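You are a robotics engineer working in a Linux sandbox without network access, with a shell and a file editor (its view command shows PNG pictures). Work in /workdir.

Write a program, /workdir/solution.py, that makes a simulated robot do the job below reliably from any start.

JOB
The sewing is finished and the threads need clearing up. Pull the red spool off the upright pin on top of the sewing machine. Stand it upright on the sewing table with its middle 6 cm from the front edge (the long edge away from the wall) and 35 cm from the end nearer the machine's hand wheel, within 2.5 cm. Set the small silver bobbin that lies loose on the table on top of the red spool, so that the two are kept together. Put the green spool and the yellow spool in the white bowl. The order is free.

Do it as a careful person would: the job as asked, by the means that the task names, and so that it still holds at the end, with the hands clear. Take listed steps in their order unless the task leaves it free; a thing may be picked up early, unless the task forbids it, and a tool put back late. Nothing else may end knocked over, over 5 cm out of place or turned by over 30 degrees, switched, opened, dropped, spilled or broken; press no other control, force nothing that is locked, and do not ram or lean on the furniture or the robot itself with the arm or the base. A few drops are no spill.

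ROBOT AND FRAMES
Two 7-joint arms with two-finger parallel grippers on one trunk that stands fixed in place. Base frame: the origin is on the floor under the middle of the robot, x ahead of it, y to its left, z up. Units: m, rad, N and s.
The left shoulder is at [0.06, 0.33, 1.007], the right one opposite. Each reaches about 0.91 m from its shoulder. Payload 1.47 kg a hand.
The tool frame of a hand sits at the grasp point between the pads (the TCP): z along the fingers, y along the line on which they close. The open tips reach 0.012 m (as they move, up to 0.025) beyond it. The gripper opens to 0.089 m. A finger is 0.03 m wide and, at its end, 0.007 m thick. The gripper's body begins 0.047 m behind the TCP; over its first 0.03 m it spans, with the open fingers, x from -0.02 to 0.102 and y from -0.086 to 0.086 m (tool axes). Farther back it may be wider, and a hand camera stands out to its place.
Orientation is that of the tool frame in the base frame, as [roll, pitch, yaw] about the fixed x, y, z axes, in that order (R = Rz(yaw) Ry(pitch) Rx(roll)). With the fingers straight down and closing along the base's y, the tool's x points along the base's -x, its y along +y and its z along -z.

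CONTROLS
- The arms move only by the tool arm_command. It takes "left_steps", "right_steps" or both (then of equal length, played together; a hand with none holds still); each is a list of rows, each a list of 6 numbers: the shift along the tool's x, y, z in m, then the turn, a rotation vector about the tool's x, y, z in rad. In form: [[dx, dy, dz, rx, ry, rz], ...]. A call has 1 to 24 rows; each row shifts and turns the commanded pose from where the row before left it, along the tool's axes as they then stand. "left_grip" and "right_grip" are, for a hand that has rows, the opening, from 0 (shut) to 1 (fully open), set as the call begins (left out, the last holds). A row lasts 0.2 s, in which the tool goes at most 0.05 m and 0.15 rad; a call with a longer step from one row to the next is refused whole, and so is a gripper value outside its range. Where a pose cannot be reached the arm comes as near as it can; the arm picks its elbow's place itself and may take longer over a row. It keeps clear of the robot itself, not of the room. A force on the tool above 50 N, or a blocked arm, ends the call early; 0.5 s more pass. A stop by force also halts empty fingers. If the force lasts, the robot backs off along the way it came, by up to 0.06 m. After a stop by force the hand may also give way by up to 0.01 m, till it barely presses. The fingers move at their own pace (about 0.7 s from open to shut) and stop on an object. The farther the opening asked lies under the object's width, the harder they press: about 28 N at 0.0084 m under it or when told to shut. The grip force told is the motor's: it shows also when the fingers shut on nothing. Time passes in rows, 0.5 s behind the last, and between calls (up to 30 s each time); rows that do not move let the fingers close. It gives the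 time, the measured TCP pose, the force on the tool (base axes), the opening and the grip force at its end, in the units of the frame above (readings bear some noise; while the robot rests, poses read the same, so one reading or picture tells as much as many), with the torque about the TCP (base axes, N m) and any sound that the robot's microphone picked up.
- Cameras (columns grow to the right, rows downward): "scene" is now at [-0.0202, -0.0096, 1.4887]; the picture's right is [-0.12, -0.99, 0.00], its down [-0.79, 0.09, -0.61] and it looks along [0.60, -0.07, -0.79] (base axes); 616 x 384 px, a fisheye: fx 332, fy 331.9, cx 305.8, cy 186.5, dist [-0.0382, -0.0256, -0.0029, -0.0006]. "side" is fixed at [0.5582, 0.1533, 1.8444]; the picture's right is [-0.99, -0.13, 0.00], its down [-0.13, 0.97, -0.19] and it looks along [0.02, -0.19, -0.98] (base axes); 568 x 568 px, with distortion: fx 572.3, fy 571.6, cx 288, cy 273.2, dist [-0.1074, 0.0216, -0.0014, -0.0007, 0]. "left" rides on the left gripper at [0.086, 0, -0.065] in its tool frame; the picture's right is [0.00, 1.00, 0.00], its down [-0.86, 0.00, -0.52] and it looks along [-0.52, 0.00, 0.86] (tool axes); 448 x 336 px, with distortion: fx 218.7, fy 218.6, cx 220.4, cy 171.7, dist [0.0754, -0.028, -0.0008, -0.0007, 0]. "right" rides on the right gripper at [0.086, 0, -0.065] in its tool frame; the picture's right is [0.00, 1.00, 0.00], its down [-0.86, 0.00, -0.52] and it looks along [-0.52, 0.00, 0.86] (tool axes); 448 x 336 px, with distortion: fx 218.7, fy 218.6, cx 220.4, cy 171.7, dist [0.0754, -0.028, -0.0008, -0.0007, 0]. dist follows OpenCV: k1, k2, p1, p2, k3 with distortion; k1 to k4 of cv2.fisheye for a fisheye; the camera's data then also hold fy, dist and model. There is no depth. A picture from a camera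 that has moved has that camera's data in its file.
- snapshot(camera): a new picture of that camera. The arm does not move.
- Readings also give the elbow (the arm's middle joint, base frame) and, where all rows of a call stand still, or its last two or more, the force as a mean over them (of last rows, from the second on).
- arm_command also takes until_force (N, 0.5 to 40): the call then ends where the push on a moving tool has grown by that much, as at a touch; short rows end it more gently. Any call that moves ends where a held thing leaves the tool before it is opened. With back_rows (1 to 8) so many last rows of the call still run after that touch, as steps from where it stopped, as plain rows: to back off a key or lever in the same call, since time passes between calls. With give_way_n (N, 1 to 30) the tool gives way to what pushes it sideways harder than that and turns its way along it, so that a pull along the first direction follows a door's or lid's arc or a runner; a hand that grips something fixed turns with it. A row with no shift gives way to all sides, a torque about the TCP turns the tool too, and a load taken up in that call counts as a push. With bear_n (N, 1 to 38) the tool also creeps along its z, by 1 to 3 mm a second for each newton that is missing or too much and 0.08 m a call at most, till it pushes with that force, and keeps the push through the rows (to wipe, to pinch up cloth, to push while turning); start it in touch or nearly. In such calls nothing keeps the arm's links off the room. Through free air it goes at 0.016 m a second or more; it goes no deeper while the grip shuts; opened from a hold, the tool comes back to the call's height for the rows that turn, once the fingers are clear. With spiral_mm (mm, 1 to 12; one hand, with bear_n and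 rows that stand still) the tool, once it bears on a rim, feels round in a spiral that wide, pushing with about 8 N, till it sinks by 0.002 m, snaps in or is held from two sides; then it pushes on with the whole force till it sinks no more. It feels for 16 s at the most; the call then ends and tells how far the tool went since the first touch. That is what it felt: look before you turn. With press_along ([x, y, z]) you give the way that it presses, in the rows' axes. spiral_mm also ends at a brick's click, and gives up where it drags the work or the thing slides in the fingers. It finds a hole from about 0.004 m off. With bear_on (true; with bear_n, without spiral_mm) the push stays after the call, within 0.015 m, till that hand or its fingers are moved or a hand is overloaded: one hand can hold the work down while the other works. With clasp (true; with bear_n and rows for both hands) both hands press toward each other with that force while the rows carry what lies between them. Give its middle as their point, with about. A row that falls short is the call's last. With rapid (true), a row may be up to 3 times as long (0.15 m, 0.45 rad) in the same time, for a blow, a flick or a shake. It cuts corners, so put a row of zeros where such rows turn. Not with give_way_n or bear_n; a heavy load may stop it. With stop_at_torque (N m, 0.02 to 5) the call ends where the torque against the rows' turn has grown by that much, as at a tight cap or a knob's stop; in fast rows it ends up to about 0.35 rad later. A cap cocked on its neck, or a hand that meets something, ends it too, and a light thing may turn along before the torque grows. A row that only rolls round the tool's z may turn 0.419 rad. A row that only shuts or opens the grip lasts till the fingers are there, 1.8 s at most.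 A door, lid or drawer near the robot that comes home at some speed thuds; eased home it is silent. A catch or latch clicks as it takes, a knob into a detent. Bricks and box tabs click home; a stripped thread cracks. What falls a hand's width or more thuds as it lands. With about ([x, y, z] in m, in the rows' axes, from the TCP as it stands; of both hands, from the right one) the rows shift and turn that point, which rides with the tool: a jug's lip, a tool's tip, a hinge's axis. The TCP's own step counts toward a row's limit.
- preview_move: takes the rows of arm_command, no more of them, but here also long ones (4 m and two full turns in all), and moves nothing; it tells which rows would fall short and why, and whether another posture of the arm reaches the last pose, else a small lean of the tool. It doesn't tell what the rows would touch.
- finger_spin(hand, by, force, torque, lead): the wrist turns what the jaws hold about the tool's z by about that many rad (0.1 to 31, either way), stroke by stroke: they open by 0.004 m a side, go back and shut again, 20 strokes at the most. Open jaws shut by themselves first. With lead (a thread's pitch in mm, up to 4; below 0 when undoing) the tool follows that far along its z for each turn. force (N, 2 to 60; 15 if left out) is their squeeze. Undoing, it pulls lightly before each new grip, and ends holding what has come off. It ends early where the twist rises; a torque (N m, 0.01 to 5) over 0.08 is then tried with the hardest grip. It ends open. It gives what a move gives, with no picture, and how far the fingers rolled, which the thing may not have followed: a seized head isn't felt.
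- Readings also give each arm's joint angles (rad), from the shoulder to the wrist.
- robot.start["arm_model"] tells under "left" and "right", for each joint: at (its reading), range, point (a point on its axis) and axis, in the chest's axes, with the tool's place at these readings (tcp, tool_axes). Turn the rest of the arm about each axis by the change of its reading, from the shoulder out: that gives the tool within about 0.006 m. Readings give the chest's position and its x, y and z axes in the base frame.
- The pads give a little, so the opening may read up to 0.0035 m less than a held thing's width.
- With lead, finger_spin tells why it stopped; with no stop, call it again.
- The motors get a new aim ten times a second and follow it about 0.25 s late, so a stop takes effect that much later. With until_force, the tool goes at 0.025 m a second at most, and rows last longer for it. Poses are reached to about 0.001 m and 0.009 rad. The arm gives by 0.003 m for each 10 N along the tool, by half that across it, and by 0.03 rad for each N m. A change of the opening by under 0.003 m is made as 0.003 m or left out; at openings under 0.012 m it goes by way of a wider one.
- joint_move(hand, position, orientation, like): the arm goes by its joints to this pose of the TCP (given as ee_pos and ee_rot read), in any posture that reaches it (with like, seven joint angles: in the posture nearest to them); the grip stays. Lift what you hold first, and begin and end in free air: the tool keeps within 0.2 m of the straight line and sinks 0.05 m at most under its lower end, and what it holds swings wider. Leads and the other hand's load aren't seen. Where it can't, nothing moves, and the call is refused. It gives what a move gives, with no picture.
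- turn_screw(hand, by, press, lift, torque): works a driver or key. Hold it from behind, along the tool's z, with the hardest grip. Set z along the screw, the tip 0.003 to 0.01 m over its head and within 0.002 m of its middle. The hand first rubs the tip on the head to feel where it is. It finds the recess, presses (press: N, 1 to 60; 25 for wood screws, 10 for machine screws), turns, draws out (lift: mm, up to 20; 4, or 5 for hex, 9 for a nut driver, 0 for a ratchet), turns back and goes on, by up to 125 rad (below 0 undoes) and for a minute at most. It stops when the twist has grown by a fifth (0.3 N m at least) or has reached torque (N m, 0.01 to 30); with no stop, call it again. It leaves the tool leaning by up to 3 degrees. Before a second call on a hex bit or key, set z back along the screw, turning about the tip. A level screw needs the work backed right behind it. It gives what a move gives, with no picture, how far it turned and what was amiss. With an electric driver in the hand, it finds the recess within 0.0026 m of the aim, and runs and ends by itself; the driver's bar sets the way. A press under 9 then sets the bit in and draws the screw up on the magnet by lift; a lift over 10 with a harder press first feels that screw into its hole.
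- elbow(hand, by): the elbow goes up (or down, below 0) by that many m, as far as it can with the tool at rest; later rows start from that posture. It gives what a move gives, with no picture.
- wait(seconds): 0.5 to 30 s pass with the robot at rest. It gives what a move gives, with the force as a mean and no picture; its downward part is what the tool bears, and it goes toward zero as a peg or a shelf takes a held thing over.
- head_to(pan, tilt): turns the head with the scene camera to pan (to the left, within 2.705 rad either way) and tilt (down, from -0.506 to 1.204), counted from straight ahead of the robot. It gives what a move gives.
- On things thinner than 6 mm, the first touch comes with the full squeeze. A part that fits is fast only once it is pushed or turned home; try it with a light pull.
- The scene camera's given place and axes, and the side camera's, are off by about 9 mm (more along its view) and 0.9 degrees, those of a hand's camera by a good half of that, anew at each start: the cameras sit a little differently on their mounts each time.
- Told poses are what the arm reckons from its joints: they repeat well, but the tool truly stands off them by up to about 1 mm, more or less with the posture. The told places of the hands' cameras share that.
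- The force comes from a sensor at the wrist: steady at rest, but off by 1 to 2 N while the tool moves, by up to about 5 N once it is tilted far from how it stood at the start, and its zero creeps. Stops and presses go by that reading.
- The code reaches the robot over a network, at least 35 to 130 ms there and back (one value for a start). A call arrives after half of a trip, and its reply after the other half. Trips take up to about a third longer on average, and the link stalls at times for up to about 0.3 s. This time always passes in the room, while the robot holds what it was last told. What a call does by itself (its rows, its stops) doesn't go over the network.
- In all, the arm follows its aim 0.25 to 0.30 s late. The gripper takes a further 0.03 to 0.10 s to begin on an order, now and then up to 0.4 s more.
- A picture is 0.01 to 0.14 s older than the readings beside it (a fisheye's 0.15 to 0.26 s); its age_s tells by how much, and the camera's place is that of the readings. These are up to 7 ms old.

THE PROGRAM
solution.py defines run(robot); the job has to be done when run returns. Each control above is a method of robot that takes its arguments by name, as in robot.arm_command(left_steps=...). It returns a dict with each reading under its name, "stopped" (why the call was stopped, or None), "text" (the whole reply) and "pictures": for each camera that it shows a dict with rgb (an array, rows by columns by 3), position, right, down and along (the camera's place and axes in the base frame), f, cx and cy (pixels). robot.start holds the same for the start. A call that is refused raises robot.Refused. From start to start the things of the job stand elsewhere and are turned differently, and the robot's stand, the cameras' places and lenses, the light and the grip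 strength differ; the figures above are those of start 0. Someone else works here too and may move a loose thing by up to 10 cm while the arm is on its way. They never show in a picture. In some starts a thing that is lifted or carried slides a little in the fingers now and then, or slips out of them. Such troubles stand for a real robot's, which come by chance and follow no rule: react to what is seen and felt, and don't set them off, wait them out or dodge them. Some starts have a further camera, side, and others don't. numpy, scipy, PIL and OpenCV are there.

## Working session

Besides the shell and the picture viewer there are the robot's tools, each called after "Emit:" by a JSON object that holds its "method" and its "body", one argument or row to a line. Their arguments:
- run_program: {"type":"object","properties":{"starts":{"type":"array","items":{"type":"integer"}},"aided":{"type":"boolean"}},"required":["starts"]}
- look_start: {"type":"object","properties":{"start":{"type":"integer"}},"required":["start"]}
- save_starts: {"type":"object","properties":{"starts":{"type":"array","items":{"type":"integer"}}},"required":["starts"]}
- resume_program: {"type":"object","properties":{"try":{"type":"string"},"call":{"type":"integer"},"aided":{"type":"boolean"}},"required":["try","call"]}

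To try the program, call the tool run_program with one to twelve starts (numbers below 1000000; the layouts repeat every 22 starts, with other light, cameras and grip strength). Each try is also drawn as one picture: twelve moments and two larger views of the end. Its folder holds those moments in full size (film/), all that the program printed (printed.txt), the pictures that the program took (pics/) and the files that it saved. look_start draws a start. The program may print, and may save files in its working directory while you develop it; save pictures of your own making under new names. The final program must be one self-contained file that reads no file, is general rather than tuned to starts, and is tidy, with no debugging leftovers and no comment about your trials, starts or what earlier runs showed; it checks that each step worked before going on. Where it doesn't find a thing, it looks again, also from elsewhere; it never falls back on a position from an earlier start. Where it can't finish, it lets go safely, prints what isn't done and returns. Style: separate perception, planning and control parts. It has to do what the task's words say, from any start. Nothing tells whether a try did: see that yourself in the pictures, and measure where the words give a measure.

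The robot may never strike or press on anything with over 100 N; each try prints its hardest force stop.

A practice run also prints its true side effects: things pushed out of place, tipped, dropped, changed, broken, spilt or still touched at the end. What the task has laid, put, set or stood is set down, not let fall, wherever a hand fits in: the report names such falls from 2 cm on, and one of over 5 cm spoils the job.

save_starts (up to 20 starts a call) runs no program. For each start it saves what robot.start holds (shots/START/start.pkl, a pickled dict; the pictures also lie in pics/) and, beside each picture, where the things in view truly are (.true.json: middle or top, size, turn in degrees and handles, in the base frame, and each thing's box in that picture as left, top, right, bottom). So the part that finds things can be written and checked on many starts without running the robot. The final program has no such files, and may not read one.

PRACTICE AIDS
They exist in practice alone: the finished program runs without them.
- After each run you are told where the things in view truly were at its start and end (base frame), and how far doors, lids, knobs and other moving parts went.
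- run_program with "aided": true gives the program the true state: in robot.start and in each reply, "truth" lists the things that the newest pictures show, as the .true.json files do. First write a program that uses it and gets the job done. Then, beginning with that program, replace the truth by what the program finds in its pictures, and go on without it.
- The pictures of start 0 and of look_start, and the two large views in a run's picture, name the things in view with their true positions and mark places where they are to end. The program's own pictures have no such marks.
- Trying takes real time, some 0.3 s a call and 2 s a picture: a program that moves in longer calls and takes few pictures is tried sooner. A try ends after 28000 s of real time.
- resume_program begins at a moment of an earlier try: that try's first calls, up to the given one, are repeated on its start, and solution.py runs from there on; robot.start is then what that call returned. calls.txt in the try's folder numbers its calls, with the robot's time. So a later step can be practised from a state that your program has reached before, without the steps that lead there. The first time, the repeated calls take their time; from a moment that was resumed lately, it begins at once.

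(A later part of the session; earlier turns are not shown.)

View /workdir/dev/m2.png

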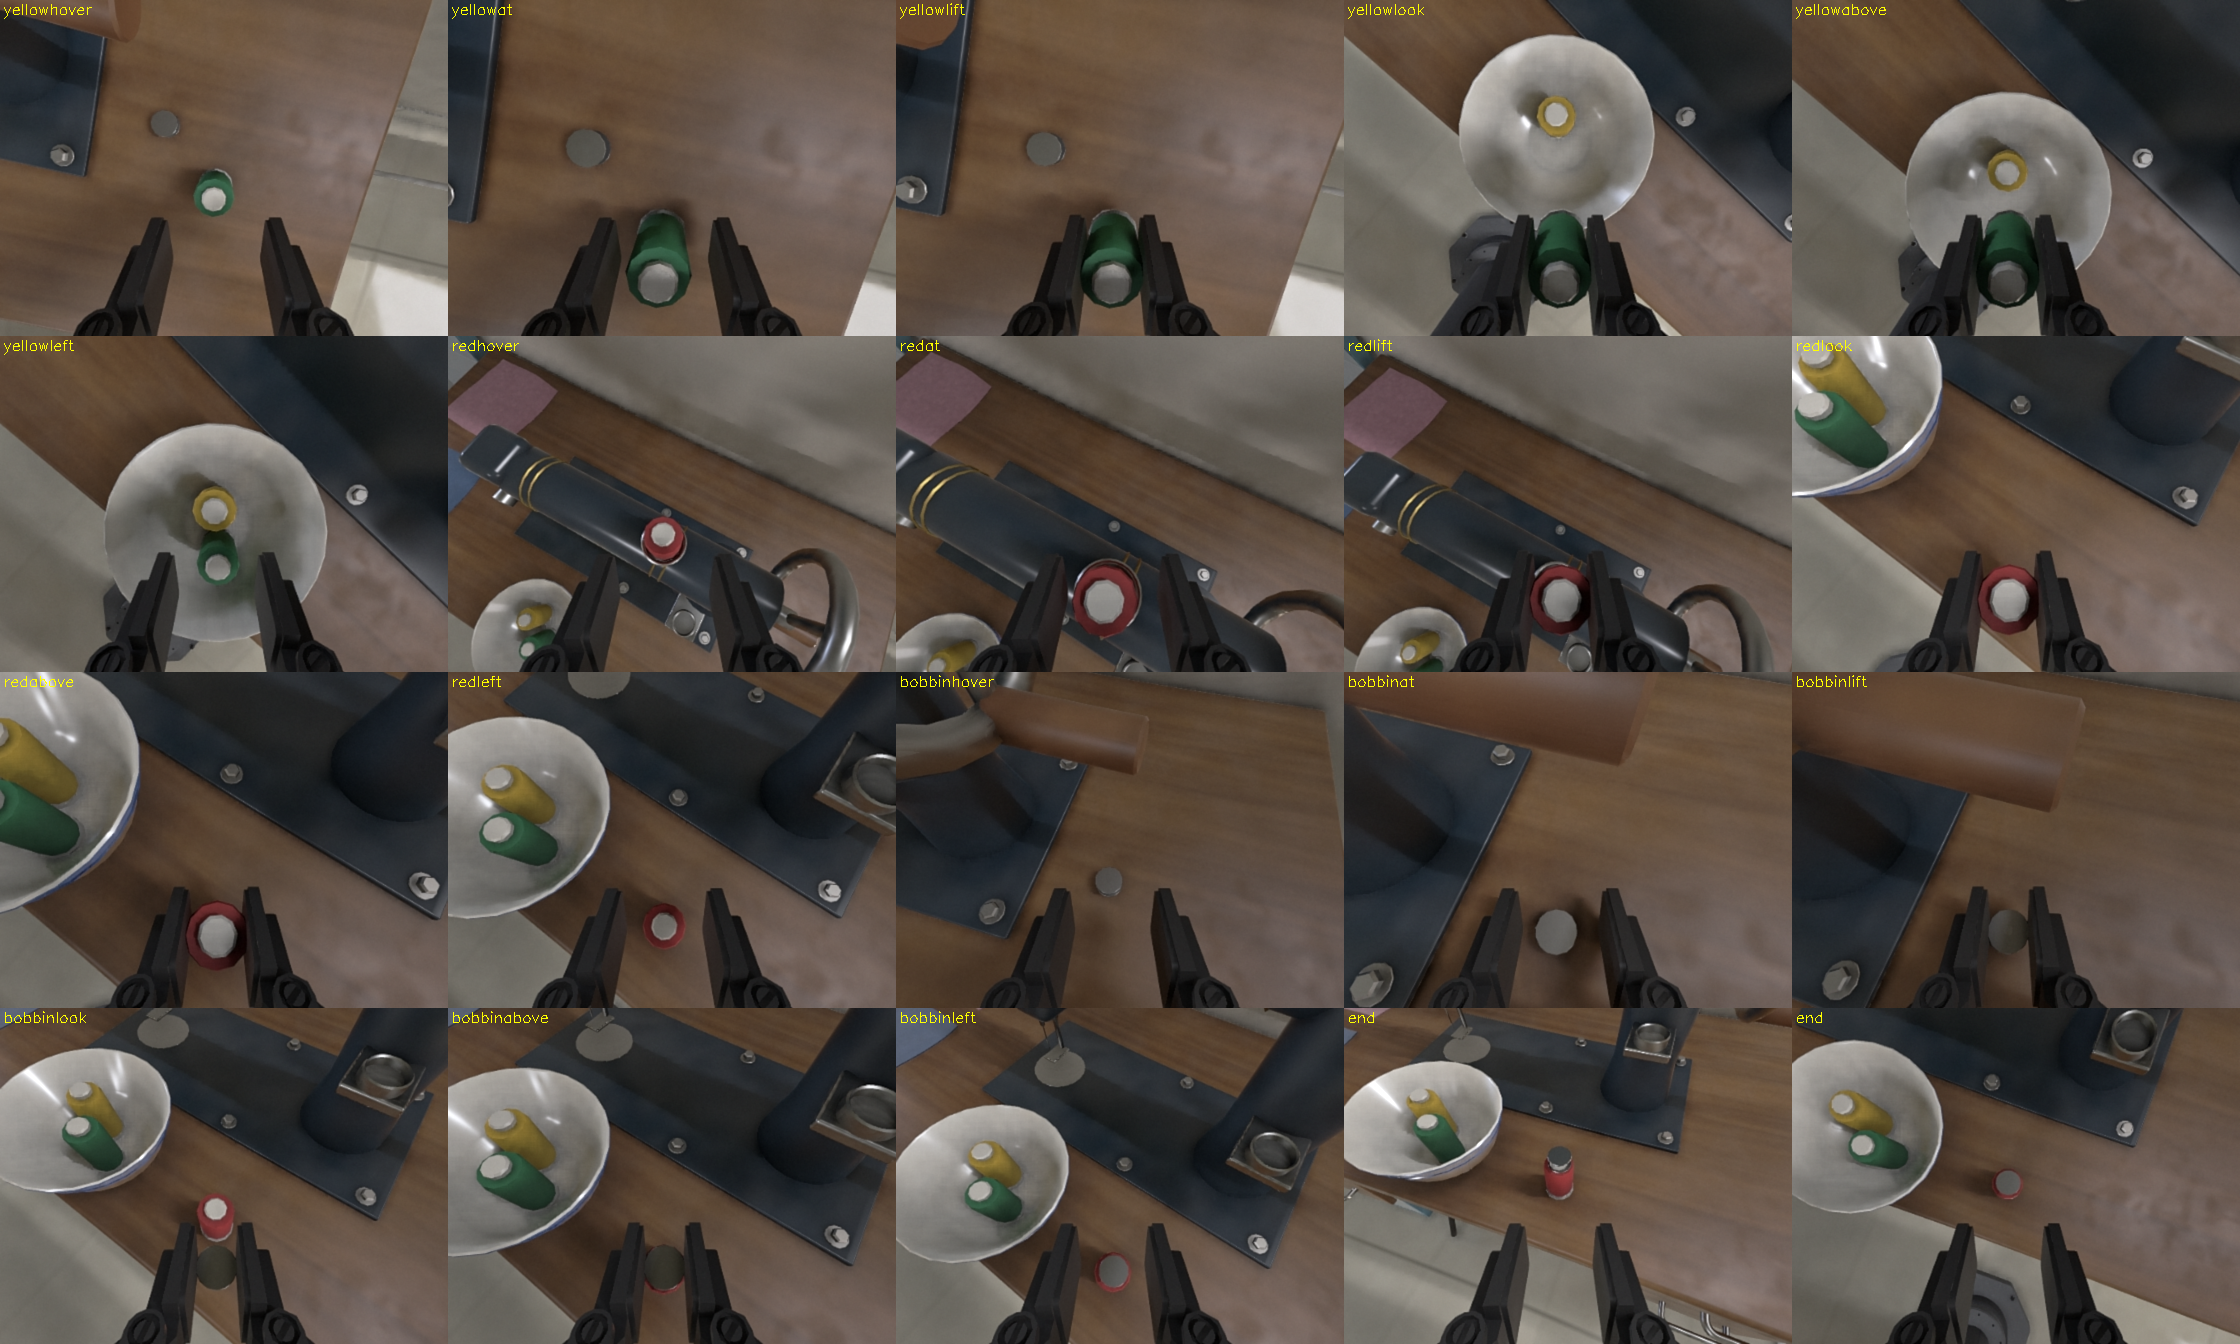

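Emit:
{"method": "run_program", "body": {
  "starts": [105,204,313,412,520,627,770,865],
  "aided": true
}}

```text
start 105: the program crashed; ended at 85 s after 51 calls; force stops 0; side effects: spool was dropped, not set down; thread spool was let fall 7 cm into its place; picture: runs/006_start105/film.png
truly, at the start (base frame, m): thread spool middle [0.815, 0.06, 0.991], turned 0.0 degrees; sewing table middle [0.815, 0.17, 0.378], turned -90.0 degrees; bobbin middle [0.588, -0.177, 0.766], turned 177.0 degrees; thread spool middle [0.607, -0.228, 0.783], turned 95.0 degrees; batter bowl middle [0.633, 0.163, 0.794], turned -88.0 degrees; thread spool middle [0.783, -0.114, 0.783], turned 174.0 degrees
truly, at the end (base frame, m): thread spool middle [0.815, 0.06, 0.991], turned 0.0 degrees; sewing table middle [0.815, 0.17, 0.378], turned -90.0 degrees; bobbin middle [0.588, -0.177, 0.766], turned 177.0 degrees; thread spool middle [0.6, 0.17, 0.806], turned 94.0 degrees; batter bowl middle [0.633, 0.163, 0.794], turned -88.0 degrees; thread spool middle [0.783, -0.114, 0.783], turned 174.0 degrees; needle bar middle [0.815, 0.27, 0.826], slid to 0.0 (shut 0.0, open 0.021); presser foot lever middle [0.832, 0.278, 0.822], slid to 0.0 (shut 0.0, open 0.02); sewing machine wheel middle [0.815, -0.075, 0.923], turned to 0.0 degrees (shut 0.0, open 360.0); cloth patch middle [0.718, 0.528, 0.761], its own corners [[0.637, 0.609, 0.761], [0.638, 0.451, 0.761], [0.795, 0.449, 0.763], [0.794, 0.607, 0.761]], 100% lying open; bottom third notions cabinet drawer middle [0.973, 0.121, 1.149], slid to 0.0 (shut 0.0, open 0.125); bottom second notions cabinet drawer middle [0.973, 0.218, 1.149], slid to 0.0 (shut 0.0, open 0.125); bottom right notions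 cabinet drawer middle [0.973, 0.024, 1.149], slid to 0.0 (shut 0.0, open 0.125); shirt button middle [0.953, 0.14, 1.206], turned -1.0 degrees; shirt button middle [0.953, 0.103, 1.206], turned 101.0 degrees; shirt button middle [0.953, 0.2, 1.206], turned -128.0 degrees
truly, parts that move: sewing machine wheel turns from 0 (shut) to 360 (open) degrees: 0 at the start, 0 to 0 on the way, 0 at the end; upper right sewing drawer slides from 0 (shut) to 281 (open) mm: 0 at the start, 0 to 0 on the way, 0 at the end; bottom right notions cabinet drawer slides from 0 (shut) to 125 (open) mm: 0 at the start, 0 to 0 on the way, 0 at the end; third right notions cabinet drawer slides from 0 (shut) to 125 (open) mm: 0 at the start, 0 to 0 on the way, 0 at the end; bottom third notions cabinet drawer slides from 0 (shut) to 125 (open) mm: 0 at the start, 0 to 0 on the way, 0 at the end; lower right sewing drawer slides from 0 (shut) to 281 (open) mm: 0 at the start, 0 to 0 on the way, 0 at the end; presser foot lever slides from 0 (shut) to 20 (open) mm: 0 at the start, 0 to 0 on the way, 0 at the end; needle bar slides from 0 (shut) to 21 (open) mm: 0 at the start, 0 to 0 on the way, 0 at the end
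   jm None [-0.215, -0.691, -0.066, 2.45, 0.124, 0.88, -0.33] 4.4
   jm None [-0.201, -0.707, -0.03, 2.459, 0.124, 0.885, -0.278] 7.6
   q [1.206, -0.59, -0.876, 1.946, 2.477, -1.126, -2.683]
   jm None [-0.208, -0.714, -0.026, 2.468, 0.133, 0.876, -0.291] 27.8
   q [0.578, -0.899, -0.607, 2.416, -0.581, 1.021, 0.223]
   jm None [-0.208, -0.689, -0.073, 2.449, 0.117, 0.88, -0.326] 47.1
green [-0.208 -0.288  0.023] 255 plan 3.4
   right 0.95 [-0.214 -0.288  0.047] [ 1. 40.] -> [-0.173  0.111  0.066] [41. 40.] room 0.017812611105109354
   MOVED greenhover green [ 0.058 -0.022  0.   ] 0
green [-0.15  -0.31   0.023] 198 plan 3.3
   right 0.86 [-0.156 -0.311  0.047] [ 8. 40.] -> [-0.173  0.111  0.066] [41. 40.] room 0.049426351867615834
   MOVED greenhover green [ 0.033 -0.015  0.   ] 0
green [-0.117 -0.325  0.023] 159 plan 3.4
   right 0.87 [-0.123 -0.326  0.047] [ 6. 40.] -> [-0.173  0.111  0.066] [41. 40.] room 0.049426351867615834
   w 0.0272
   route [array([-0.16 , -0.21 ,  0.062]), array([-0.16 , -0.14 ,  0.112]), array([-0.203,  0.085,  0.139])] 0.1
   slide [ 0.     0.002 -0.   ]
   TROUBLE the right hand fell short of its pose [-0.195  0.092  0.137  0.71   0.698] 0.0272
   MOVED slip green [ 0.007  0.007 -0.002] 0
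Traceback (most recent call last):
  File "solution.py", line 1139, in run
    for n in('green','yellow'): transfer(n,lambda:bowl_spots(W['bowl']))
                                ~~~~~~~~^^^^^^^^^^^^^^^^^^^^^^^^^^^^^^^^
  File "solution.py", line 1123, in transfer
    if np.linalg.norm(d)>0.008: return transfer(n,spots)
                                       ~~~~~~~~^^^^^^^^^
  File "solution.py", line 1123, in transfer
    if np.linalg.norm(d)>0.008: return transfer(n,spots)
                                       ~~~~~~~~^^^^^^^^^
  File "solution.py", line 1133, in transfer
    b.set_opening(h,th.kind.width+RELEASE_PLAY); b.move(h,shifted(b.pose(h),0.05*UP),0.01); look(h,n+'left'); print('   at',things[n].centre); park(h)
                                                 ~~~~~~^^^^^^^^^^^^^^^^^^^^^^^^^^^^^^^^^^^
  File "solution.py", line 1036, in move
    raise Trouble(f"the {hand} hand fell short of its pose")
<run_path>.Trouble: the right hand fell short of its pose

start 204: the program ran to its end; ended at 198 s after 125 calls; force stops 0; side effects: none; picture: runs/006_start204/film.png
truly, at the start (base frame, m): thread spool middle [0.815, 0.01, 0.991], turned 0.0 degrees; sewing table middle [0.815, 0.12, 0.378], turned -90.0 degrees; bobbin middle [0.749, -0.338, 0.766], turned -133.0 degrees; thread spool middle [0.667, -0.098, 0.783], turned -141.0 degrees; batter bowl middle [0.65, 0.156, 0.794], turned -123.0 degrees; thread spool middle [0.783, -0.203, 0.783], turned 77.0 degrees
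truly, at the end (base frame, m): thread spool middle [0.639, -0.005, 0.783], turned 5.0 degrees; sewing table middle [0.815, 0.12, 0.378], turned -90.0 degrees; bobbin middle [0.703, -0.309, 0.766], turned -131.0 degrees; thread spool middle [0.665, 0.167, 0.802], turned -116.0 degrees; batter bowl middle [0.65, 0.156, 0.794], turned -123.0 degrees; thread spool middle [0.636, 0.146, 0.802], turned 126.0 degrees; cloth patch middle [0.718, 0.478, 0.761], its own corners [[0.637, 0.559, 0.761], [0.638, 0.401, 0.761], [0.795, 0.399, 0.763], [0.794, 0.557, 0.761]], 100% lying open
truly, parts that move: top do key slides from 0 (shut) to 7 (open) mm: -0 at the start, -0 to -0 on the way, -0 at the end; high si key slides from 0 (shut) to 7 (open) mm: -0 at the start, -0 to -0 on the way, -0 at the end; sewing machine wheel turns from 0 (shut) to 360 (open) degrees: 0 at the start, 0 to 0 on the way, 0 at the end; upper right sewing drawer slides from 0 (shut) to 281 (open) mm: 0 at the start, 0 to 0 on the way, 0 at the end; bottom right notions cabinet drawer slides from 0 (shut) to 125 (open) mm: 0 at the start, 0 to 0 on the way, 0 at the end; third right notions cabinet drawer slides from 0 (shut) to 125 (open) mm: 0 at the start, 0 to 0 on the way, 0 at the end; bottom third notions cabinet drawer slides from 0 (shut) to 125 (open) mm: 0 at the start, 0 to 0 on the way, 0 at the end; lower right sewing drawer slides from 0 (shut) to 281 (open) mm: 0 at the start, 0 to 0 on the way, 0 at the end
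   jm None [-0.222, -0.689, -0.063, 2.449, 0.126, 0.883, -0.332] 4.5
   jm None [-0.199, -0.712, -0.03, 2.464, 0.117, 0.881, -0.274] 7.7
   q [1.182, -0.583, -0.867, 1.951, 2.492, -1.108, -2.697]
   jm None [-0.215, -0.712, -0.019, 2.466, 0.14, 0.876, -0.295] 29.1
   q [-0.082, -0.707, -0.164, 2.456, 0.01, 0.871, -0.243]
green [-0.148 -0.108  0.023] 287 plan 3.2
   right 0.82 [-0.153 -0.11   0.047] [21. 40.] -> [-0.155  0.154  0.066] [39. 40.] room 0.035337465238421524
   w 0.0272
   route [array([-0.2  ,  0.   ,  0.061]), array([-0.2  ,  0.07 ,  0.171]), array([-0.186,  0.128,  0.139])] 0.3
   slide [ 0.001  0.003 -0.   ]
   down True [ 0.001 -0.     0.001] [-0.1, -0.6, 0.0] 0.0272
   at [-0.15   0.157  0.042]
   q [0.075, -0.742, -0.237, 2.47, -0.112, 0.88, -0.089]
yellow [-0.032 -0.213  0.023] 65 plan 3.3
   right 2.8 [-0.034 -0.213  0.047] [-10.  24.] -> [-0.18   0.133  0.066] [39. 24.] room 0.013547398150678173
   w 0.0272
   route [array([-0.142, -0.194,  0.062]), array([-0.2  , -0.07 ,  0.062]), array([-0.2  ,  0.   ,  0.112]), array([-0.211,  0.108,  0.139])] 0.2
   slide [-0.001  0.001  0.   ]
   down True [ 0.     0.001 -0.   ] [0.3, 0.0, 0.8] 0.0272
   at [-0.179  0.136  0.042]
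   q [-0.072, -0.721, -0.126, 2.47, 0.014, 0.871, -0.192]
red [0.    0.    0.231] 82 plan 0.2
   right 1.56 [-0.008 -0.004  0.253] [24. 56.] -> [-0.183 -0.019  0.045] [29. 56.] room 0.006771551420468732
   w 0.0268
   route [array([-0.053, -0.023,  0.298]), array([-0.12 ,  0.   ,  0.069]), array([-0.218, -0.039,  0.069])] 0.2
   slide [0. 0. 0.]
   down True [-0.001  0.     0.   ] [0.4, -0.7, 0.5] 0.0268
   at [-0.176 -0.015  0.023]
   q [-0.461, -0.721, 0.162, 2.459, 0.337, 0.913, -0.454]
bobbin [-0.066 -0.348  0.006] 250 plan 0.5
   right 0.06 [-0.07  -0.348  0.031] [-1. 32.] -> [-0.179 -0.017  0.077] [29. 32.] room 0.02031776825496187
   w 0.0
   route [array([-0.2  , -0.07 ,  0.045]), array([-0.214, -0.036,  0.101])] 0.0
   slide [ 0.098 -0.284 -0.072]
   down False [-0.     0.001 -0.01 ] [-0.1, -0.4, 0.5] 0.0
   at [-0.112 -0.319  0.006]
   q [0.141, -0.745, -0.291, 2.464, -0.159, 0.883, -0.063]
   q [-2.557, 0.895, 2.564, 2.438, -0.572, 1.011, 0.264]
   jm None [-0.206, -0.712, -0.024, 2.463, 0.122, 0.883, -0.283] 198.3

start 313: the program ran to its end; ended at 190 s after 120 calls; force stops 0; side effects: none; picture: runs/006_start313/film.png
truly, at the start (base frame, m): thread spool middle [0.765, 0.11, 0.991], turned 0.0 degrees; sewing table middle [0.765, 0.22, 0.378], turned -90.0 degrees; bobbin middle [0.746, -0.232, 0.766], turned -44.0 degrees; thread spool middle [0.723, -0.058, 0.783], turned -45.0 degrees; batter bowl middle [0.597, 0.253, 0.794], turned 41.0 degrees; thread spool middle [0.546, 0.011, 0.783], turned -15.0 degrees
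truly, at the end (base frame, m): thread spool middle [0.591, 0.095, 0.783], turned 6.0 degrees; sewing table middle [0.765, 0.22, 0.378], turned -90.0 degrees; bobbin middle [0.591, 0.095, 0.813], turned -13.0 degrees; thread spool middle [0.583, 0.24, 0.805], turned -39.0 degrees; batter bowl middle [0.597, 0.253, 0.794], turned 41.0 degrees; thread spool middle [0.609, 0.267, 0.802], turned -2.0 degrees; needle bar middle [0.765, 0.32, 0.826], slid to 0.0 (shut 0.0, open 0.021); cloth patch middle [0.668, 0.578, 0.761], its own corners [[0.587, 0.659, 0.761], [0.588, 0.501, 0.761], [0.745, 0.499, 0.763], [0.744, 0.657, 0.761]], 100% lying open; presser foot lever middle [0.782, 0.328, 0.822], slid to 0.0 (shut 0.0, open 0.02)
truly, parts that move: presser foot lever slides from 0 (shut) to 20 (open) mm: 0 at the start, 0 to 0 on the way, 0 at the end; sewing machine wheel turns from 0 (shut) to 360 (open) degrees: 0 at the start, 0 to 0 on the way, 0 at the end; upper right sewing drawer slides from 0 (shut) to 281 (open) mm: 0 at the start, 0 to 0 on the way, 0 at the end; bottom right notions cabinet drawer slides from 0 (shut) to 125 (open) mm: 0 at the start, 0 to 0 on the way, 0 at the end; third right notions cabinet drawer slides from 0 (shut) to 125 (open) mm: 0 at the start, 0 to 0 on the way, 0 at the end; bottom third notions cabinet drawer slides from 0 (shut) to 125 (open) mm: 0 at the start, 0 to 0 on the way, 0 at the end; lower right sewing drawer slides from 0 (shut) to 281 (open) mm: 0 at the start, 0 to 0 on the way, 0 at the end; needle bar slides from 0 (shut) to 21 (open) mm: 0 at the start, 0 to 0 on the way, 0 at the end
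   jm None [-0.206, -0.693, -0.077, 2.452, 0.119, 0.876, -0.325] 4.3
   jm None [-0.209, -0.712, -0.024, 2.466, 0.127, 0.88, -0.283] 7.5
   q [1.306, -0.661, -0.902, 1.953, 2.388, -1.169, -2.608]
   jm None [-0.216, -0.71, -0.017, 2.464, 0.141, 0.881, -0.293] 29.4
   q [-0.909, -0.771, 0.431, 2.412, 0.644, 1.047, -0.737]
   jm None [-0.211, -0.695, -0.072, 2.454, 0.12, 0.876, -0.33] 47.9
green [-0.219 -0.099  0.023] 405 plan 2.8
   right 0.82 [-0.224 -0.102  0.047] [35. 40.] -> [-0.16   0.152  0.066] [47. 40.] room 0.049426351867615834
   w 0.0272
   route [array([-0.221,  0.086,  0.139]), array([-0.187,  0.123,  0.139])] 0.2
   slide [-0.     0.     0.001]
   down True [ 0. -0. -0.] [-0.2, 0.0, 0.7] 0.0272
   at [-0.156  0.157  0.042]
   q [0.007, -0.735, -0.183, 2.471, -0.061, 0.88, -0.131]
yellow [-0.042 -0.168  0.023] 47 plan 6.6
   right 2.96 [-0.049 -0.174  0.045] [42. 56.] -> [-0.182  0.128  0.069] [47. 40.] room 0.01795712436343363
   w 0.0272
   route [array([-0.086, -0.208,  0.06 ]), array([-0.16, -0.07,  0.06]), array([-0.2 ,  0.  ,  0.11]), array([-0.209,  0.098,  0.142])] 0.1
   slide [-0.001  0.     0.   ]
   down True [-0.     0.     0.003] [0.1, 0.3, 0.7] 0.0272
   at [-0.182  0.13   0.045]
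   q [2.269, 0.789, -2.697, 2.423, 0.642, 1.04, -0.696]
   jm None [-0.199, -0.712, -0.033, 2.464, 0.126, 0.881, -0.288] 121.4
red [0.    0.    0.231] 115 plan 0.3
   right 1.56 [-0.008 -0.005  0.253] [32. 56.] -> [-0.182 -0.021  0.045] [39. 56.] room 0.0067715514204687325
   w 0.0272
   route [array([-0.05 , -0.031,  0.298]), array([-0.12 ,  0.   ,  0.069]), array([-0.213, -0.046,  0.069])] 0.2
   slide [-0.     0.     0.001]
   down True [0.001 0.    0.001] [-0.3, 0.0, 0.9] 0.0272
   at [-0.174 -0.015  0.023]
   q [-0.529, -0.738, 0.213, 2.461, 0.391, 0.93, -0.492]
bobbin [-0.019 -0.342  0.006] 213 plan 0.5
   right 0.06 [-0.023 -0.343  0.031] [ 8. 32.] -> [-0.177 -0.017  0.077] [39. 32.] room 0.02031776825496187
   w 0.0208
   route [array([-0.2  , -0.14 ,  0.046]), array([-0.208, -0.042,  0.101])] 0.1
   slide [-0.001  0.001 -0.   ]
   down True [0.    0.    0.001] [0.0, 0.1, 0.6] 0.0208
   at [-0.174 -0.015  0.053]
   q [-0.326, -0.717, 0.065, 2.466, 0.232, 0.89, -0.365]
   q [-0.314, -0.717, 0.061, 2.463, 0.208, 0.895, -0.34]

start 412: the program ran to its end; ended at 188 s after 121 calls; force stops 0; side effects: none; picture: runs/006_start412/film.png
truly, at the start (base frame, m): thread spool middle [0.765, 0.01, 0.991], turned 0.0 degrees; sewing table middle [0.765, 0.12, 0.378], turned -90.0 degrees; bobbin middle [0.629, -0.035, 0.766], turned -168.0 degrees; thread spool middle [0.745, -0.141, 0.783], turned -82.0 degrees; batter bowl middle [0.618, 0.289, 0.794], turned 77.0 degrees; thread spool middle [0.792, -0.332, 0.783], turned 162.0 degrees
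truly, at the end (base frame, m): thread spool middle [0.591, -0.005, 0.783], turned 5.0 degrees; sewing table middle [0.765, 0.12, 0.378], turned -90.0 degrees; bobbin middle [0.59, -0.007, 0.813], turned -167.0 degrees; thread spool middle [0.604, -0.133, 0.774], turned -142.0 degrees; batter bowl middle [0.618, 0.289, 0.794], turned 77.0 degrees; thread spool middle [0.63, 0.303, 0.802], turned -155.0 degrees; top do key middle [0.684, 0.665, 0.915], slid to -0.0 (shut 0.0, open 0.007); high si key middle [0.684, 0.69, 0.915], slid to -0.0 (shut 0.0, open 0.007); cloth patch middle [0.668, 0.478, 0.761], its own corners [[0.587, 0.559, 0.761], [0.588, 0.401, 0.761], [0.745, 0.399, 0.763], [0.744, 0.557, 0.761]], 100% lying open
truly, parts that move: top do key slides from 0 (shut) to 7 (open) mm: -0 at the start, -0 to -0 on the way, -0 at the end; high si key slides from 0 (shut) to 7 (open) mm: -0 at the start, -0 to -0 on the way, -0 at the end; high la key slides from 0 (shut) to 7 (open) mm: -0 at the start, -0 to -0 on the way, -0 at the end; high sol key slides from 0 (shut) to 7 (open) mm: -0 at the start, -0 to -0 on the way, -0 at the end; high la sharp key slides from 0 (shut) to 7 (open) mm: -0 at the start, -0 to -0 on the way, -0 at the end; sewing machine wheel turns from 0 (shut) to 360 (open) degrees: 0 at the start, 0 to 0 on the way, 0 at the end; upper right sewing drawer slides from 0 (shut) to 281 (open) mm: 0 at the start, 0 to 0 on the way, 0 at the end; bottom right notions cabinet drawer slides from 0 (shut) to 125 (open) mm: 0 at the start, 0 to 0 on the way, 0 at the end
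, 2.445, 0.548, 0.997, -0.618]
   jm None [-0.202, -0.71, -0.028, 2.464, 0.12, 0.88, -0.281] 25.3
   q [-0.682, -0.71, 0.279, 2.424, 0.48, 0.969, -0.614]
   jm None [-0.209, -0.693, -0.072, 2.45, 0.12, 0.881, -0.33] 45.0
green [-0.02  -0.151  0.023] 4 plan 0.7
   right 4.45 [-0.027 -0.158  0.043] [45. 64.] -> [-0.16   0.265  0.069] [48. 40.] room 0.01316104926262373
   w 0.0273
   route [array([-0.12 , -0.21 ,  0.058]), array([-0.2  ,  0.   ,  0.058]), array([-0.187,  0.235,  0.142])] 0.2
   STOP arm_command stopped in row 7 (right hand): the held thing left the tool; the commanded pose is now the measured one
   TROUBLE the right hand stopped in row 7 (right hand): the held thing left the tool; the commanded pose is now the measured one [-0.159 -0.106  0.059  0.805  0.983] 0.0
   MOVED slip green [-0.142  0.007 -0.027] 93
   at [-0.161 -0.143  0.014]
   q [-0.246, -0.705, 0.009, 2.457, 0.157, 0.888, -0.304]
yellow [ 0.027 -0.342  0.023] 65 plan 1.5
   right 1.65 [ 0.02  -0.342  0.046] [-0. 48.] -> [-0.14   0.287  0.066] [48. 48.] room 0.019759203720136176
   w 0.0273
   route [array([-0.12 , -0.21 ,  0.061]), array([-0.12 , -0.14 ,  0.111]), array([-0.2  ,  0.   ,  0.061]), array([-0.2  ,  0.22 ,  0.139]), array([-0.167,  0.257,  0.139])] 1.7
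   slide [0.001 0.001 0.   ]
   down True [-0.     0.001 -0.   ] [1.5, -0.3, -0.7] 0.0273
   at [-0.135  0.293  0.042]
   q [2.361, 0.778, -2.758, 2.438, 0.572, 1.011, -0.634]
   jm None [-0.201, -0.712, -0.03, 2.468, 0.12, 0.876, -0.278] 113.8
red [0.    0.    0.231] 124 plan 0.3
   right 1.39 [-0.005 -0.002  0.255] [26. 40.] -> [-0.18  -0.018  0.047] [32. 40.] room 0.0071166689593698896
   w 0.0268
   route [array([-0.051, -0.023,  0.3  ]), array([-0.12 ,  0.   ,  0.071]), array([-0.214, -0.039,  0.071])] 0.2
   slide [0.    0.001 0.001]
   down True [0.001 0.001 0.001] [1.2, -0.2, -1.7] 0.0268
   at [-0.175 -0.015  0.023]
   q [-0.169, -0.707, -0.052, 2.461, 0.094, 0.88, -0.255]
bobbin [-0.136 -0.045  0.006] 106 plan 0.9
   left 1.79 [-0.139 -0.043  0.031] [-33.  32.] -> [-0.178 -0.013  0.077] [-32.  32.] room 0.01314530370974885
   w 0.0208
   route [array([-0.16 , -0.07 ,  0.097]), array([-0.212,  0.008,  0.101])] 0.1
   slide [-0.  0. -0.]
   down True [ 0.    -0.001  0.   ] [-0.2, 0.3, 0.8] 0.0208
   at [-0.175 -0.017  0.053]
   q [-0.211, -0.696, -0.066, 2.457, 0.12, 0.871, -0.326]
   q [-1.815, 0.688, 2.255, 1.965, 2.353, -1.192, -2.573]
   jm None [-0.204, -0.712, -0.026, 2.463, 0.124, 0.881, -0.281] 187.4

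start 520: the program ran to its end; ended at 223 s after 134 calls; force stops 0; side effects: none; picture: runs/006_start520/film.png
truly, at the start (base frame, m): thread spool middle [0.815, 0.06, 0.991], turned 0.0 degrees; sewing table middle [0.815, 0.17, 0.378], turned -90.0 degrees; bobbin middle [0.772, -0.286, 0.766], turned -47.0 degrees; thread spool middle [0.617, -0.082, 0.783], turned -23.0 degrees; batter bowl middle [0.672, 0.143, 0.794], turned 83.0 degrees; thread spool middle [0.7, -0.233, 0.783], turned 73.0 degrees
truly, at the end (base frame, m): thread spool middle [0.641, 0.046, 0.783], turned 36.0 degrees; sewing table middle [0.815, 0.17, 0.378], turned -90.0 degrees; bobbin middle [0.641, 0.046, 0.813], turned 13.0 degrees; thread spool middle [0.687, 0.152, 0.802], turned -9.0 degrees; batter bowl middle [0.672, 0.143, 0.794], turned 83.0 degrees; thread spool middle [0.658, 0.132, 0.802], turned 110.0 degrees
truly, parts that move: sewing machine wheel turns from 0 (shut) to 360 (open) degrees: 0 at the start, 0 to 0 on the way, 0 at the end; upper right sewing drawer slides from 0 (shut) to 281 (open) mm: 0 at the start, 0 to 0 on the way, 0 at the end; bottom right notions cabinet drawer slides from 0 (shut) to 125 (open) mm: 0 at the start, 0 to 0 on the way, 0 at the end; third right notions cabinet drawer slides from 0 (shut) to 125 (open) mm: 0 at the start, 0 to 0 on the way, 0 at the end; bottom third notions cabinet drawer slides from 0 (shut) to 125 (open) mm: 0 at the start, 0 to 0 on the way, 0 at the end; lower right sewing drawer slides from 0 (shut) to 281 (open) mm: 0 at the start, 0 to 0 on the way, 0 at the end; presser foot lever slides from 0 (shut) to 20 (open) mm: 0 at the start, 0 to 0 on the way, 0 at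 the end; needle bar slides from 0 (shut) to 21 (open) mm: 0 at the start, 0 to 0 on the way, 0 at the end
   q [0.586, -0.904, -0.613, 2.417, -0.585, 1.025, 0.232]
   jm None [-0.213, -0.691, -0.068, 2.452, 0.119, 0.876, -0.328] 51.3
green [-0.198 -0.142  0.023] 397 plan 5.3
   right 0.81 [-0.203 -0.144  0.047] [24. 40.] -> [-0.133  0.091  0.066] [38. 40.] room 0.049426351867615834
   w 0.0268
   route [array([-0.204,  0.036,  0.139]), array([-0.165,  0.066,  0.139])] 0.1
   slide [-0.001 -0.     0.   ]
   down True [ 0.    -0.001  0.003] [0.0, -0.6, -0.4] 0.0268
   at [-0.128  0.092  0.042]
   q [-0.023, -0.731, -0.162, 2.468, -0.03, 0.876, -0.157]
yellow [-0.115 -0.293  0.023] 184 plan 5.6
   right 1.76 [-0.119 -0.294  0.047] [ 9. 32.] -> [-0.16   0.07   0.067] [38. 32.] room 0.04921343443050776
   MOVED yellowhover yellow [0.026 0.055 0.   ] 0
yellow [-0.089 -0.238  0.023] 201 plan 6.3
   right 1.74 [-0.093 -0.239  0.047] [13. 32.] -> [-0.16   0.07   0.067] [38. 32.] room 0.043098351457305874
   MOVED yellowhover yellow [0.009 0.022 0.   ] 0
yellow [-0.08  -0.216  0.023] 169 plan 6.1
   right 1.74 [-0.084 -0.217  0.047] [14. 32.] -> [-0.16   0.07   0.067] [38. 32.] room 0.027416571089627632
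   w 0.0272
   route [array([-0.2  , -0.14 ,  0.061]), array([-0.2  , -0.07 ,  0.112]), array([-0.192,  0.045,  0.14 ])] 0.1
   slide [-0.     0.002  0.001]
   down True [ 0. -0. -0.] [0.4, 0.2, 0.2] 0.0272
   at [-0.157  0.072  0.042]
   q [0.178, -0.75, -0.318, 2.463, -0.195, 0.88, -0.033]
red [ 0.    -0.     0.231] 82 plan 0.4
   right 2.45 [-0.009 -0.005  0.251] [27. 64.] -> [-0.18  -0.024  0.043] [63. 64.] room 0.006659905868332571
   w 0.0268
   route [array([-0.054, -0.028,  0.295]), array([-0.198, -0.06 ,  0.067])] 0.1
   slide [-0.001 -0.     0.001]
   down True [ 0.     0.001 -0.   ] [0.1, -0.3, 0.4] 0.0268
   at [-0.174 -0.014  0.023]
   q [-1.276, -0.363, 0.691, 1.943, -2.566, -1.075, 2.407]
   jm None [-0.204, -0.714, -0.026, 2.468, 0.122, 0.876, -0.278] 178.0
bobbin [-0.043 -0.346  0.006] 183 plan 0.5
   right 1.14 [-0.054 -0.347  0.026] [ 4. 64.] -> [-0.179 -0.023  0.073] [63. 64.] room 0.017265766797458088
   w 0.0208
   route [array([-0.16 , -0.14 ,  0.041]), array([-0.197, -0.059,  0.097])] 0.1
   slide [ 0.001 -0.    -0.   ]
   down True [0. 0. 0.] [-0.1, -0.6, 0.7] 0.0208
   at [-0.174 -0.014  0.053]
   q [0.438, -0.827, -0.482, 2.443, -0.438, 0.955, 0.166]
   jm None [-0.204, -0.712, -0.028, 2.464, 0.127, 0.88, -0.283] 209.1
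   q [-2.414, 0.977, 2.499, 2.426, -0.703, 1.086, 0.372]
   jm None [-0.202, -0.712, -0.03, 2.466, 0.127, 0.881, -0.288] 223.0

start 627: the program ran to its end; ended at 205 s after 123 calls; force stops 0; side effects: none; picture: runs/006_start627/film.png
truly, at the start (base frame, m): thread spool middle [0.765, 0.06, 0.991], turned 0.0 degrees; sewing table middle [0.765, 0.17, 0.378], turned -90.0 degrees; bobbin middle [0.706, -0.255, 0.766], turned 4.0 degrees; thread spool middle [0.618, 0.107, 0.783], turned 21.0 degrees; batter bowl middle [0.595, 0.283, 0.794], turned 16.0 degrees; thread spool middle [0.74, -0.172, 0.783], turned -1.0 degrees
truly, at the end (base frame, m): thread spool middle [0.591, 0.045, 0.783], turned 7.0 degrees; sewing table middle [0.765, 0.17, 0.378], turned -90.0 degrees; bobbin middle [0.592, 0.045, 0.813], turned 33.0 degrees; thread spool middle [0.607, 0.298, 0.802], turned 32.0 degrees; batter bowl middle [0.595, 0.283, 0.794], turned 16.0 degrees; thread spool middle [0.582, 0.27, 0.802], turned 45.0 degrees; cloth patch middle [0.668, 0.528, 0.761], its own corners [[0.587, 0.609, 0.761], [0.588, 0.451, 0.761], [0.745, 0.449, 0.763], [0.744, 0.607, 0.761]], 100% lying open
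truly, parts that move: top do key slides from 0 (shut) to 7 (open) mm: -0 at the start, -0 to -0 on the way, -0 at the end; high si key slides from 0 (shut) to 7 (open) mm: -0 at the start, -0 to -0 on the way, -0 at the end; sewing machine wheel turns from 0 (shut) to 360 (open) degrees: 0 at the start, 0 to 0 on the way, 0 at the end; upper right sewing drawer slides from 0 (shut) to 281 (open) mm: 0 at the start, 0 to 0 on the way, 0 at the end; bottom right notions cabinet drawer slides from 0 (shut) to 125 (open) mm: 0 at the start, 0 to 0 on the way, 0 at the end; third right notions cabinet drawer slides from 0 (shut) to 125 (open) mm: 0 at the start, 0 to 0 on the way, 0 at the end; bottom third notions cabinet drawer slides from 0 (shut) to 125 (open) mm: 0 at the start, 0 to 0 on the way, 0 at the end; lower right sewing drawer slides from 0 (shut) to 281 (open) mm: 0 at the start, 0 to 0 on the way, 0 at the end
   jm None [-0.204, -0.693, -0.077, 2.452, 0.115, 0.876, -0.321] 4.6
   jm None [-0.209, -0.71, -0.023, 2.463, 0.129, 0.885, -0.281] 7.8
   q [1.203, -0.588, -0.876, 1.943, 2.48, -1.121, -2.684]
   jm None [-0.206, -0.712, -0.024, 2.464, 0.124, 0.881, -0.283] 29.5
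   q [-0.937, -0.785, 0.447, 2.414, 0.668, 1.058, -0.756]
   jm None [-0.209, -0.693, -0.072, 2.45, 0.119, 0.88, -0.325] 50.5
green [-0.147  0.047  0.023] 329 plan 6.6
   right 1.13 [-0.153  0.042  0.046] [38. 48.] -> [-0.163  0.231  0.066] [49. 48.] room 0.04396309866564403
   w 0.0272
   route [array([-0.2  ,  0.07 ,  0.112]), array([-0.222,  0.163,  0.139]), array([-0.189,  0.201,  0.139])] 0.2
   slide [-0.002  0.001 -0.   ]
   down True [-0.     0.001 -0.001] [-0.1, 0.2, 0.5] 0.0272
   at [-0.158  0.237  0.042]
   q [0.065, -0.726, -0.234, 2.466, -0.093, 0.867, -0.119]
yellow [-0.025 -0.232  0.023] 96 plan 4.0
   right 2.06 [-0.029 -0.232  0.047] [ 3. 32.] -> [-0.184  0.207  0.067] [49. 32.] room 0.022018886307239992
   w 0.0272
   route [array([-0.12 , -0.21 ,  0.062]), array([-0.2  , -0.07 ,  0.062]), array([-0.211,  0.176,  0.14 ])] 0.2
   slide [ 0.  0. -0.]
   down True [-0. -0. -0.] [0.0, 0.1, 0.2] 0.0272
   at [-0.183  0.21   0.042]
   q [0.103, -0.731, -0.253, 2.456, -0.134, 0.881, -0.08]
red [ 0.    -0.     0.231] 121 plan 0.3
   right 1.42 [-0.006 -0.004  0.254] [29. 48.] -> [-0.181 -0.019  0.047] [35. 48.] room 0.006928137388040725
   w 0.0272
   route [array([-0.051, -0.028,  0.299]), array([-0.12 ,  0.   ,  0.071]), array([-0.214, -0.042,  0.071])] 0.2
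   slide [-0.001 -0.     0.001]
   down True [-0.     0.001  0.001] [0.0, -0.2, 0.4] 0.0272
   at [-0.174 -0.015  0.023]
   q [0.84, -1.026, -0.686, 2.398, -0.785, 1.155, 0.433]
   jm None [-0.202, -0.712, -0.026, 2.464, 0.122, 0.881, -0.281] 164.0
bobbin [-0.059 -0.315  0.006] 254 plan 0.5
   right 0.05 [-0.063 -0.315  0.031] [ 7. 32.] -> [-0.177 -0.017  0.077] [35. 32.] room 0.02031776825496187
   w 0.0207
   route [array([-0.16 , -0.14 ,  0.046]), array([-0.21 , -0.04 ,  0.101])] 0.0
   slide [-0.  0.  0.]
   down True [ 0.001 -0.     0.001] [-0.2, 0.0, 0.5] 0.0207
   at [-0.173 -0.015  0.053]
   q [0.035, -0.738, -0.209, 2.475, -0.082, 0.874, -0.12]
   q [-2.232, 1.093, 2.428, 2.402, -0.852, 1.21, 0.48]
   jm None [-0.206, -0.714, -0.023, 2.464, 0.122, 0.881, -0.278] 204.9

start 770: the program ran to its end; ended at 208 s after 129 calls; force stops 0; side effects: none; picture: runs/006_start770/film.png
truly, at the start (base frame, m): thread spool middle [0.765, 0.06, 0.991], turned 0.0 degrees; sewing table middle [0.765, 0.17, 0.378], turned -90.0 degrees; bobbin middle [0.7, -0.093, 0.766], turned -95.0 degrees; thread spool middle [0.611, -0.269, 0.783], turned -127.0 degrees; batter bowl middle [0.582, 0.222, 0.794], turned -10.0 degrees; thread spool middle [0.54, -0.154, 0.783], turned -163.0 degrees
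truly, at the end (base frame, m): thread spool middle [0.59, 0.044, 0.783], turned 6.0 degrees; sewing table middle [0.765, 0.17, 0.378], turned -90.0 degrees; bobbin middle [0.59, 0.044, 0.813], turned -120.0 degrees; thread spool middle [0.569, 0.209, 0.802], turned -87.0 degrees; batter bowl middle [0.582, 0.222, 0.794], turned -10.0 degrees; thread spool middle [0.594, 0.235, 0.802], turned -137.0 degrees; cloth patch middle [0.668, 0.528, 0.761], its own corners [[0.587, 0.609, 0.761], [0.588, 0.451, 0.761], [0.745, 0.449, 0.763], [0.744, 0.607, 0.761]], 100% lying open
truly, parts that move: top do key slides from 0 (shut) to 7 (open) mm: -0 at the start, -0 to -0 on the way, -0 at the end; high si key slides from 0 (shut) to 7 (open) mm: -0 at the start, -0 to -0 on the way, -0 at the end; sewing machine wheel turns from 0 (shut) to 360 (open) degrees: 0 at the start, 0 to 0 on the way, 0 at the end; upper right sewing drawer slides from 0 (shut) to 281 (open) mm: 0 at the start, 0 to 0 on the way, 0 at the end; bottom right notions cabinet drawer slides from 0 (shut) to 125 (open) mm: 0 at the start, 0 to 0 on the way, 0 at the end; third right notions cabinet drawer slides from 0 (shut) to 125 (open) mm: 0 at the start, 0 to 0 on the way, 0 at the end; bottom third notions cabinet drawer slides from 0 (shut) to 125 (open) mm: 0 at the start, 0 to 0 on the way, 0 at the end; lower right sewing drawer slides from 0 (shut) to 281 (open) mm: 0 at the start, 0 to 0 on the way, 0 at the end
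0.876, -0.281] 7.7
   q [1.213, -0.593, -0.885, 1.939, 2.48, -1.124, -2.697]
   jm None [-0.209, -0.709, -0.019, 2.461, 0.127, 0.883, -0.281] 29.0
   q [-0.934, -0.78, 0.44, 2.409, 0.658, 1.058, -0.754]
   jm None [-0.208, -0.691, -0.07, 2.452, 0.115, 0.878, -0.323] 48.2
green [-0.225 -0.214  0.023] 357 plan 5.2
   right 0.84 [-0.23  -0.216  0.047] [20. 40.] -> [-0.174  0.171  0.066] [47. 40.] room 0.04943065854686468
   w 0.0271
   route [array([-0.2  , -0.21 ,  0.062]), array([-0.2  , -0.14 ,  0.062]), array([-0.2  , -0.07 ,  0.112]), array([-0.202,  0.142,  0.139])] 0.2
   slide [ 0.001 -0.     0.001]
   down True [ 0.     0.001 -0.   ] [0.1, 0.2, 0.5] 0.0271
   at [-0.171  0.175  0.042]
   q [0.126, -0.735, -0.278, 2.456, -0.15, 0.885, -0.065]
yellow [-0.154 -0.329  0.023] 207 plan 7.3
   right 1.64 [-0.156 -0.329  0.047] [ 6. 24.] -> [-0.197  0.148  0.066] [47. 24.] room 0.05409358354616488
   w 0.0269
   route [array([-0.2  , -0.07 ,  0.062]), array([-0.2  ,  0.   ,  0.112]), array([-0.224,  0.118,  0.139])] 0.1
   slide [ 0.001 -0.     0.001]
   down True [ 0.     0.001 -0.   ] [-0.1, 0.2, 0.4] 0.0269
   at [-0.196  0.149  0.042]
   q [0.305, -0.805, -0.401, 2.475, -0.332, 0.909, 0.082]
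   jm None [-0.202, -0.712, -0.026, 2.466, 0.126, 0.878, -0.288] 123.6
red [ 0.    -0.     0.231] 121 plan 0.3
   right 1.42 [-0.006 -0.004  0.254] [29. 48.] -> [-0.181 -0.019  0.047] [35. 48.] room 0.006928137388040725
   w 0.0269
   route [array([-0.051, -0.028,  0.299]), array([-0.12 ,  0.   ,  0.071]), array([-0.214, -0.042,  0.071])] 0.2
   slide [0.001 0.001 0.   ]
   down True [ 0.001 -0.001  0.   ] [0.0, 0.0, 0.3] 0.0269
   at [-0.175 -0.016  0.023]
   q [0.874, -1.045, -0.702, 2.393, -0.812, 1.18, 0.449]
   jm None [-0.204, -0.71, -0.026, 2.463, 0.126, 0.883, -0.286] 158.1
bobbin [-0.065 -0.153  0.006] 29 plan 0.6
   right 2.04 [-0.07  -0.162  0.026] [60. 64.] -> [-0.184 -0.022  0.073] [35. 64.] room 0.010770603152385705
   route [array([-0.16 , -0.21 ,  0.196]), array([-0.07 , -0.162,  0.086])] 0.1
   w 0.0207
   route [array([-0.16 , -0.14 ,  0.041]), array([-0.216, -0.045,  0.097])] 0.0
   slide [ 0.001 -0.001  0.   ]
   down True [ 0.    -0.001  0.001] [0.2, -0.2, 0.4] 0.0207
   at [-0.175 -0.016  0.053]
   q [2.346, 0.784, -2.745, 2.436, 0.588, 1.018, -0.646]
   jm None [-0.201, -0.71, -0.028, 2.466, 0.124, 0.876, -0.276] 191.0
   q [-2.147, 1.145, 2.407, 2.386, -0.918, 1.276, 0.524]
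   jm None [-0.202, -0.71, -0.024, 2.463, 0.122, 0.881, -0.274] 207.8

start 865: the program ran to its end; ended at 192 s after 121 calls; force stops 0; side effects: none; picture: runs/006_start865/film.png
truly, at the start (base frame, m): thread spool middle [0.765, 0.06, 0.991], turned 0.0 degrees; sewing table middle [0.765, 0.17, 0.378], turned -90.0 degrees; bobbin middle [0.587, 0.091, 0.766], turned 85.0 degrees; thread spool middle [0.654, -0.131, 0.783], turned -148.0 degrees; batter bowl middle [0.61, 0.2, 0.794], turned 0.0 degrees; thread spool middle [0.688, -0.279, 0.783], turned 117.0 degrees
truly, at the end (base frame, m): thread spool middle [0.579, -0.004, 0.783], turned 8.0 degrees; sewing table middle [0.765, 0.17, 0.378], turned -90.0 degrees; bobbin middle [0.58, -0.003, 0.813], turned 44.0 degrees; thread spool middle [0.623, 0.212, 0.802], turned -123.0 degrees; batter bowl middle [0.61, 0.2, 0.794], turned 0.0 degrees; thread spool middle [0.597, 0.188, 0.802], turned 158.0 degrees; cloth patch middle [0.668, 0.528, 0.761], its own corners [[0.587, 0.609, 0.761], [0.588, 0.451, 0.761], [0.745, 0.449, 0.763], [0.744, 0.607, 0.761]], 100% lying open
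truly, parts that move: top do key slides from 0 (shut) to 7 (open) mm: -0 at the start, -0 to -0 on the way, -0 at the end; high si key slides from 0 (shut) to 7 (open) mm: -0 at the start, -0 to -0 on the way, -0 at the end; sewing machine wheel turns from 0 (shut) to 360 (open) degrees: 0 at the start, 0 to 0 on the way, 0 at the end; upper right sewing drawer slides from 0 (shut) to 281 (open) mm: 0 at the start, 0 to 0 on the way, 0 at the end; bottom right notions cabinet drawer slides from 0 (shut) to 125 (open) mm: 0 at the start, 0 to 0 on the way, 0 at the end; third right notions cabinet drawer slides from 0 (shut) to 125 (open) mm: 0 at the start, 0 to 0 on the way, 0 at the end; lower right sewing drawer slides from 0 (shut) to 281 (open) mm: 0 at the start, 0 to 0 on the way, 0 at the end; presser foot lever slides from 0 (shut) to 20 (open) mm: 0 at the start, 0 to 0 on the way, 0 at the end
   jm None [-0.209, -0.693, -0.072, 2.454, 0.12, 0.874, -0.328] 4.6
   jm None [-0.208, -0.71, -0.021, 2.464, 0.126, 0.881, -0.283] 7.8
   q [1.199, -0.572, -0.88, 1.936, 2.494, -1.117, -2.7]
   jm None [-0.213, -0.716, -0.023, 2.468, 0.138, 0.878, -0.295] 29.1
   q [-0.946, -0.785, 0.449, 2.41, 0.665, 1.065, -0.756]
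   jm None [-0.206, -0.693, -0.072, 2.452, 0.115, 0.876, -0.325] 47.9
green [-0.111 -0.191  0.023] 268 plan 5.0
   right 0.84 [-0.116 -0.193  0.047] [19. 40.] -> [-0.146  0.149  0.066] [44. 40.] room 0.02921235920033649
   w 0.0272
   route [array([-0.16 , -0.14 ,  0.062]), array([-0.211,  0.086,  0.139]), array([-0.175,  0.121,  0.139])] 0.2
   slide [ 0.001 -0.001  0.001]
   down True [-0.  0. -0.] [0.3, 0.4, 0.8] 0.0272
   at [-0.142  0.152  0.042]
   q [0.284, -0.782, -0.387, 2.457, -0.3, 0.908, 0.052]
   jm None [-0.202, -0.71, -0.026, 2.464, 0.12, 0.878, -0.279] 82.1
yellow [-0.077 -0.339  0.023] 143 plan 4.2
   right 1.65 [-0.079 -0.339  0.047] [ 5. 24.] -> [-0.169  0.126  0.066] [44. 24.] room 0.05409358354616488
   w 0.0269
   route [array([-0.2  , -0.21 ,  0.061]), array([-0.198,  0.098,  0.139])] 0.2
   slide [ 0. -0.  0.]
   down True [-0.  0.  0.] [-0.1, -0.4, 0.3] 0.0269
   at [-0.168  0.128  0.042]
   q [0.012, -0.735, -0.188, 2.475, -0.063, 0.869, -0.129]
red [ 0.    -0.     0.231] 121 plan 0.3
   right 1.42 [-0.006 -0.004  0.254] [29. 48.] -> [-0.181 -0.019  0.047] [35. 48.] room 0.006928137388040725
   w 0.0269
   route [array([-0.05 , -0.028,  0.299]), array([-0.12 ,  0.   ,  0.071]), array([-0.214, -0.042,  0.071])] 0.1
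   slide [-0. -0.  0.]
   down True [ 0.     0.001 -0.   ] [0.1, -0.1, 0.2] 0.0269
   at [-0.174 -0.014  0.023]
   q [0.859, -1.052, -0.681, 2.407, -0.81, 1.18, 0.461]
   jm None [-0.202, -0.71, -0.026, 2.461, 0.122, 0.885, -0.278] 151.4
bobbin [-0.178  0.031  0.006] 80 plan 0.8
   right 1.38 [-0.178  0.033  0.029] [89.  8.] -> [-0.173 -0.013  0.075] [50.  8.] room 0.016819987908347767
   MOVED bobbinhover red [-0.012 -0.05   0.   ] 0
   w 0.0207
   route [array([-0.2  ,  0.   ,  0.094]), array([-0.199, -0.044,  0.099])] 0.0
   slide [0. 0. 0.]
   down True [0.    0.    0.001] [-0.1, 0.1, 0.3] 0.0207
   at [-0.185 -0.063  0.053]
   q [0.017, -0.721, -0.19, 2.459, -0.059, 0.878, -0.138]
   q [-2.229, 1.091, 2.443, 2.4, -0.857, 1.225, 0.492]
   jm None [-0.201, -0.71, -0.028, 2.464, 0.119, 0.881, -0.276] 191.9
```

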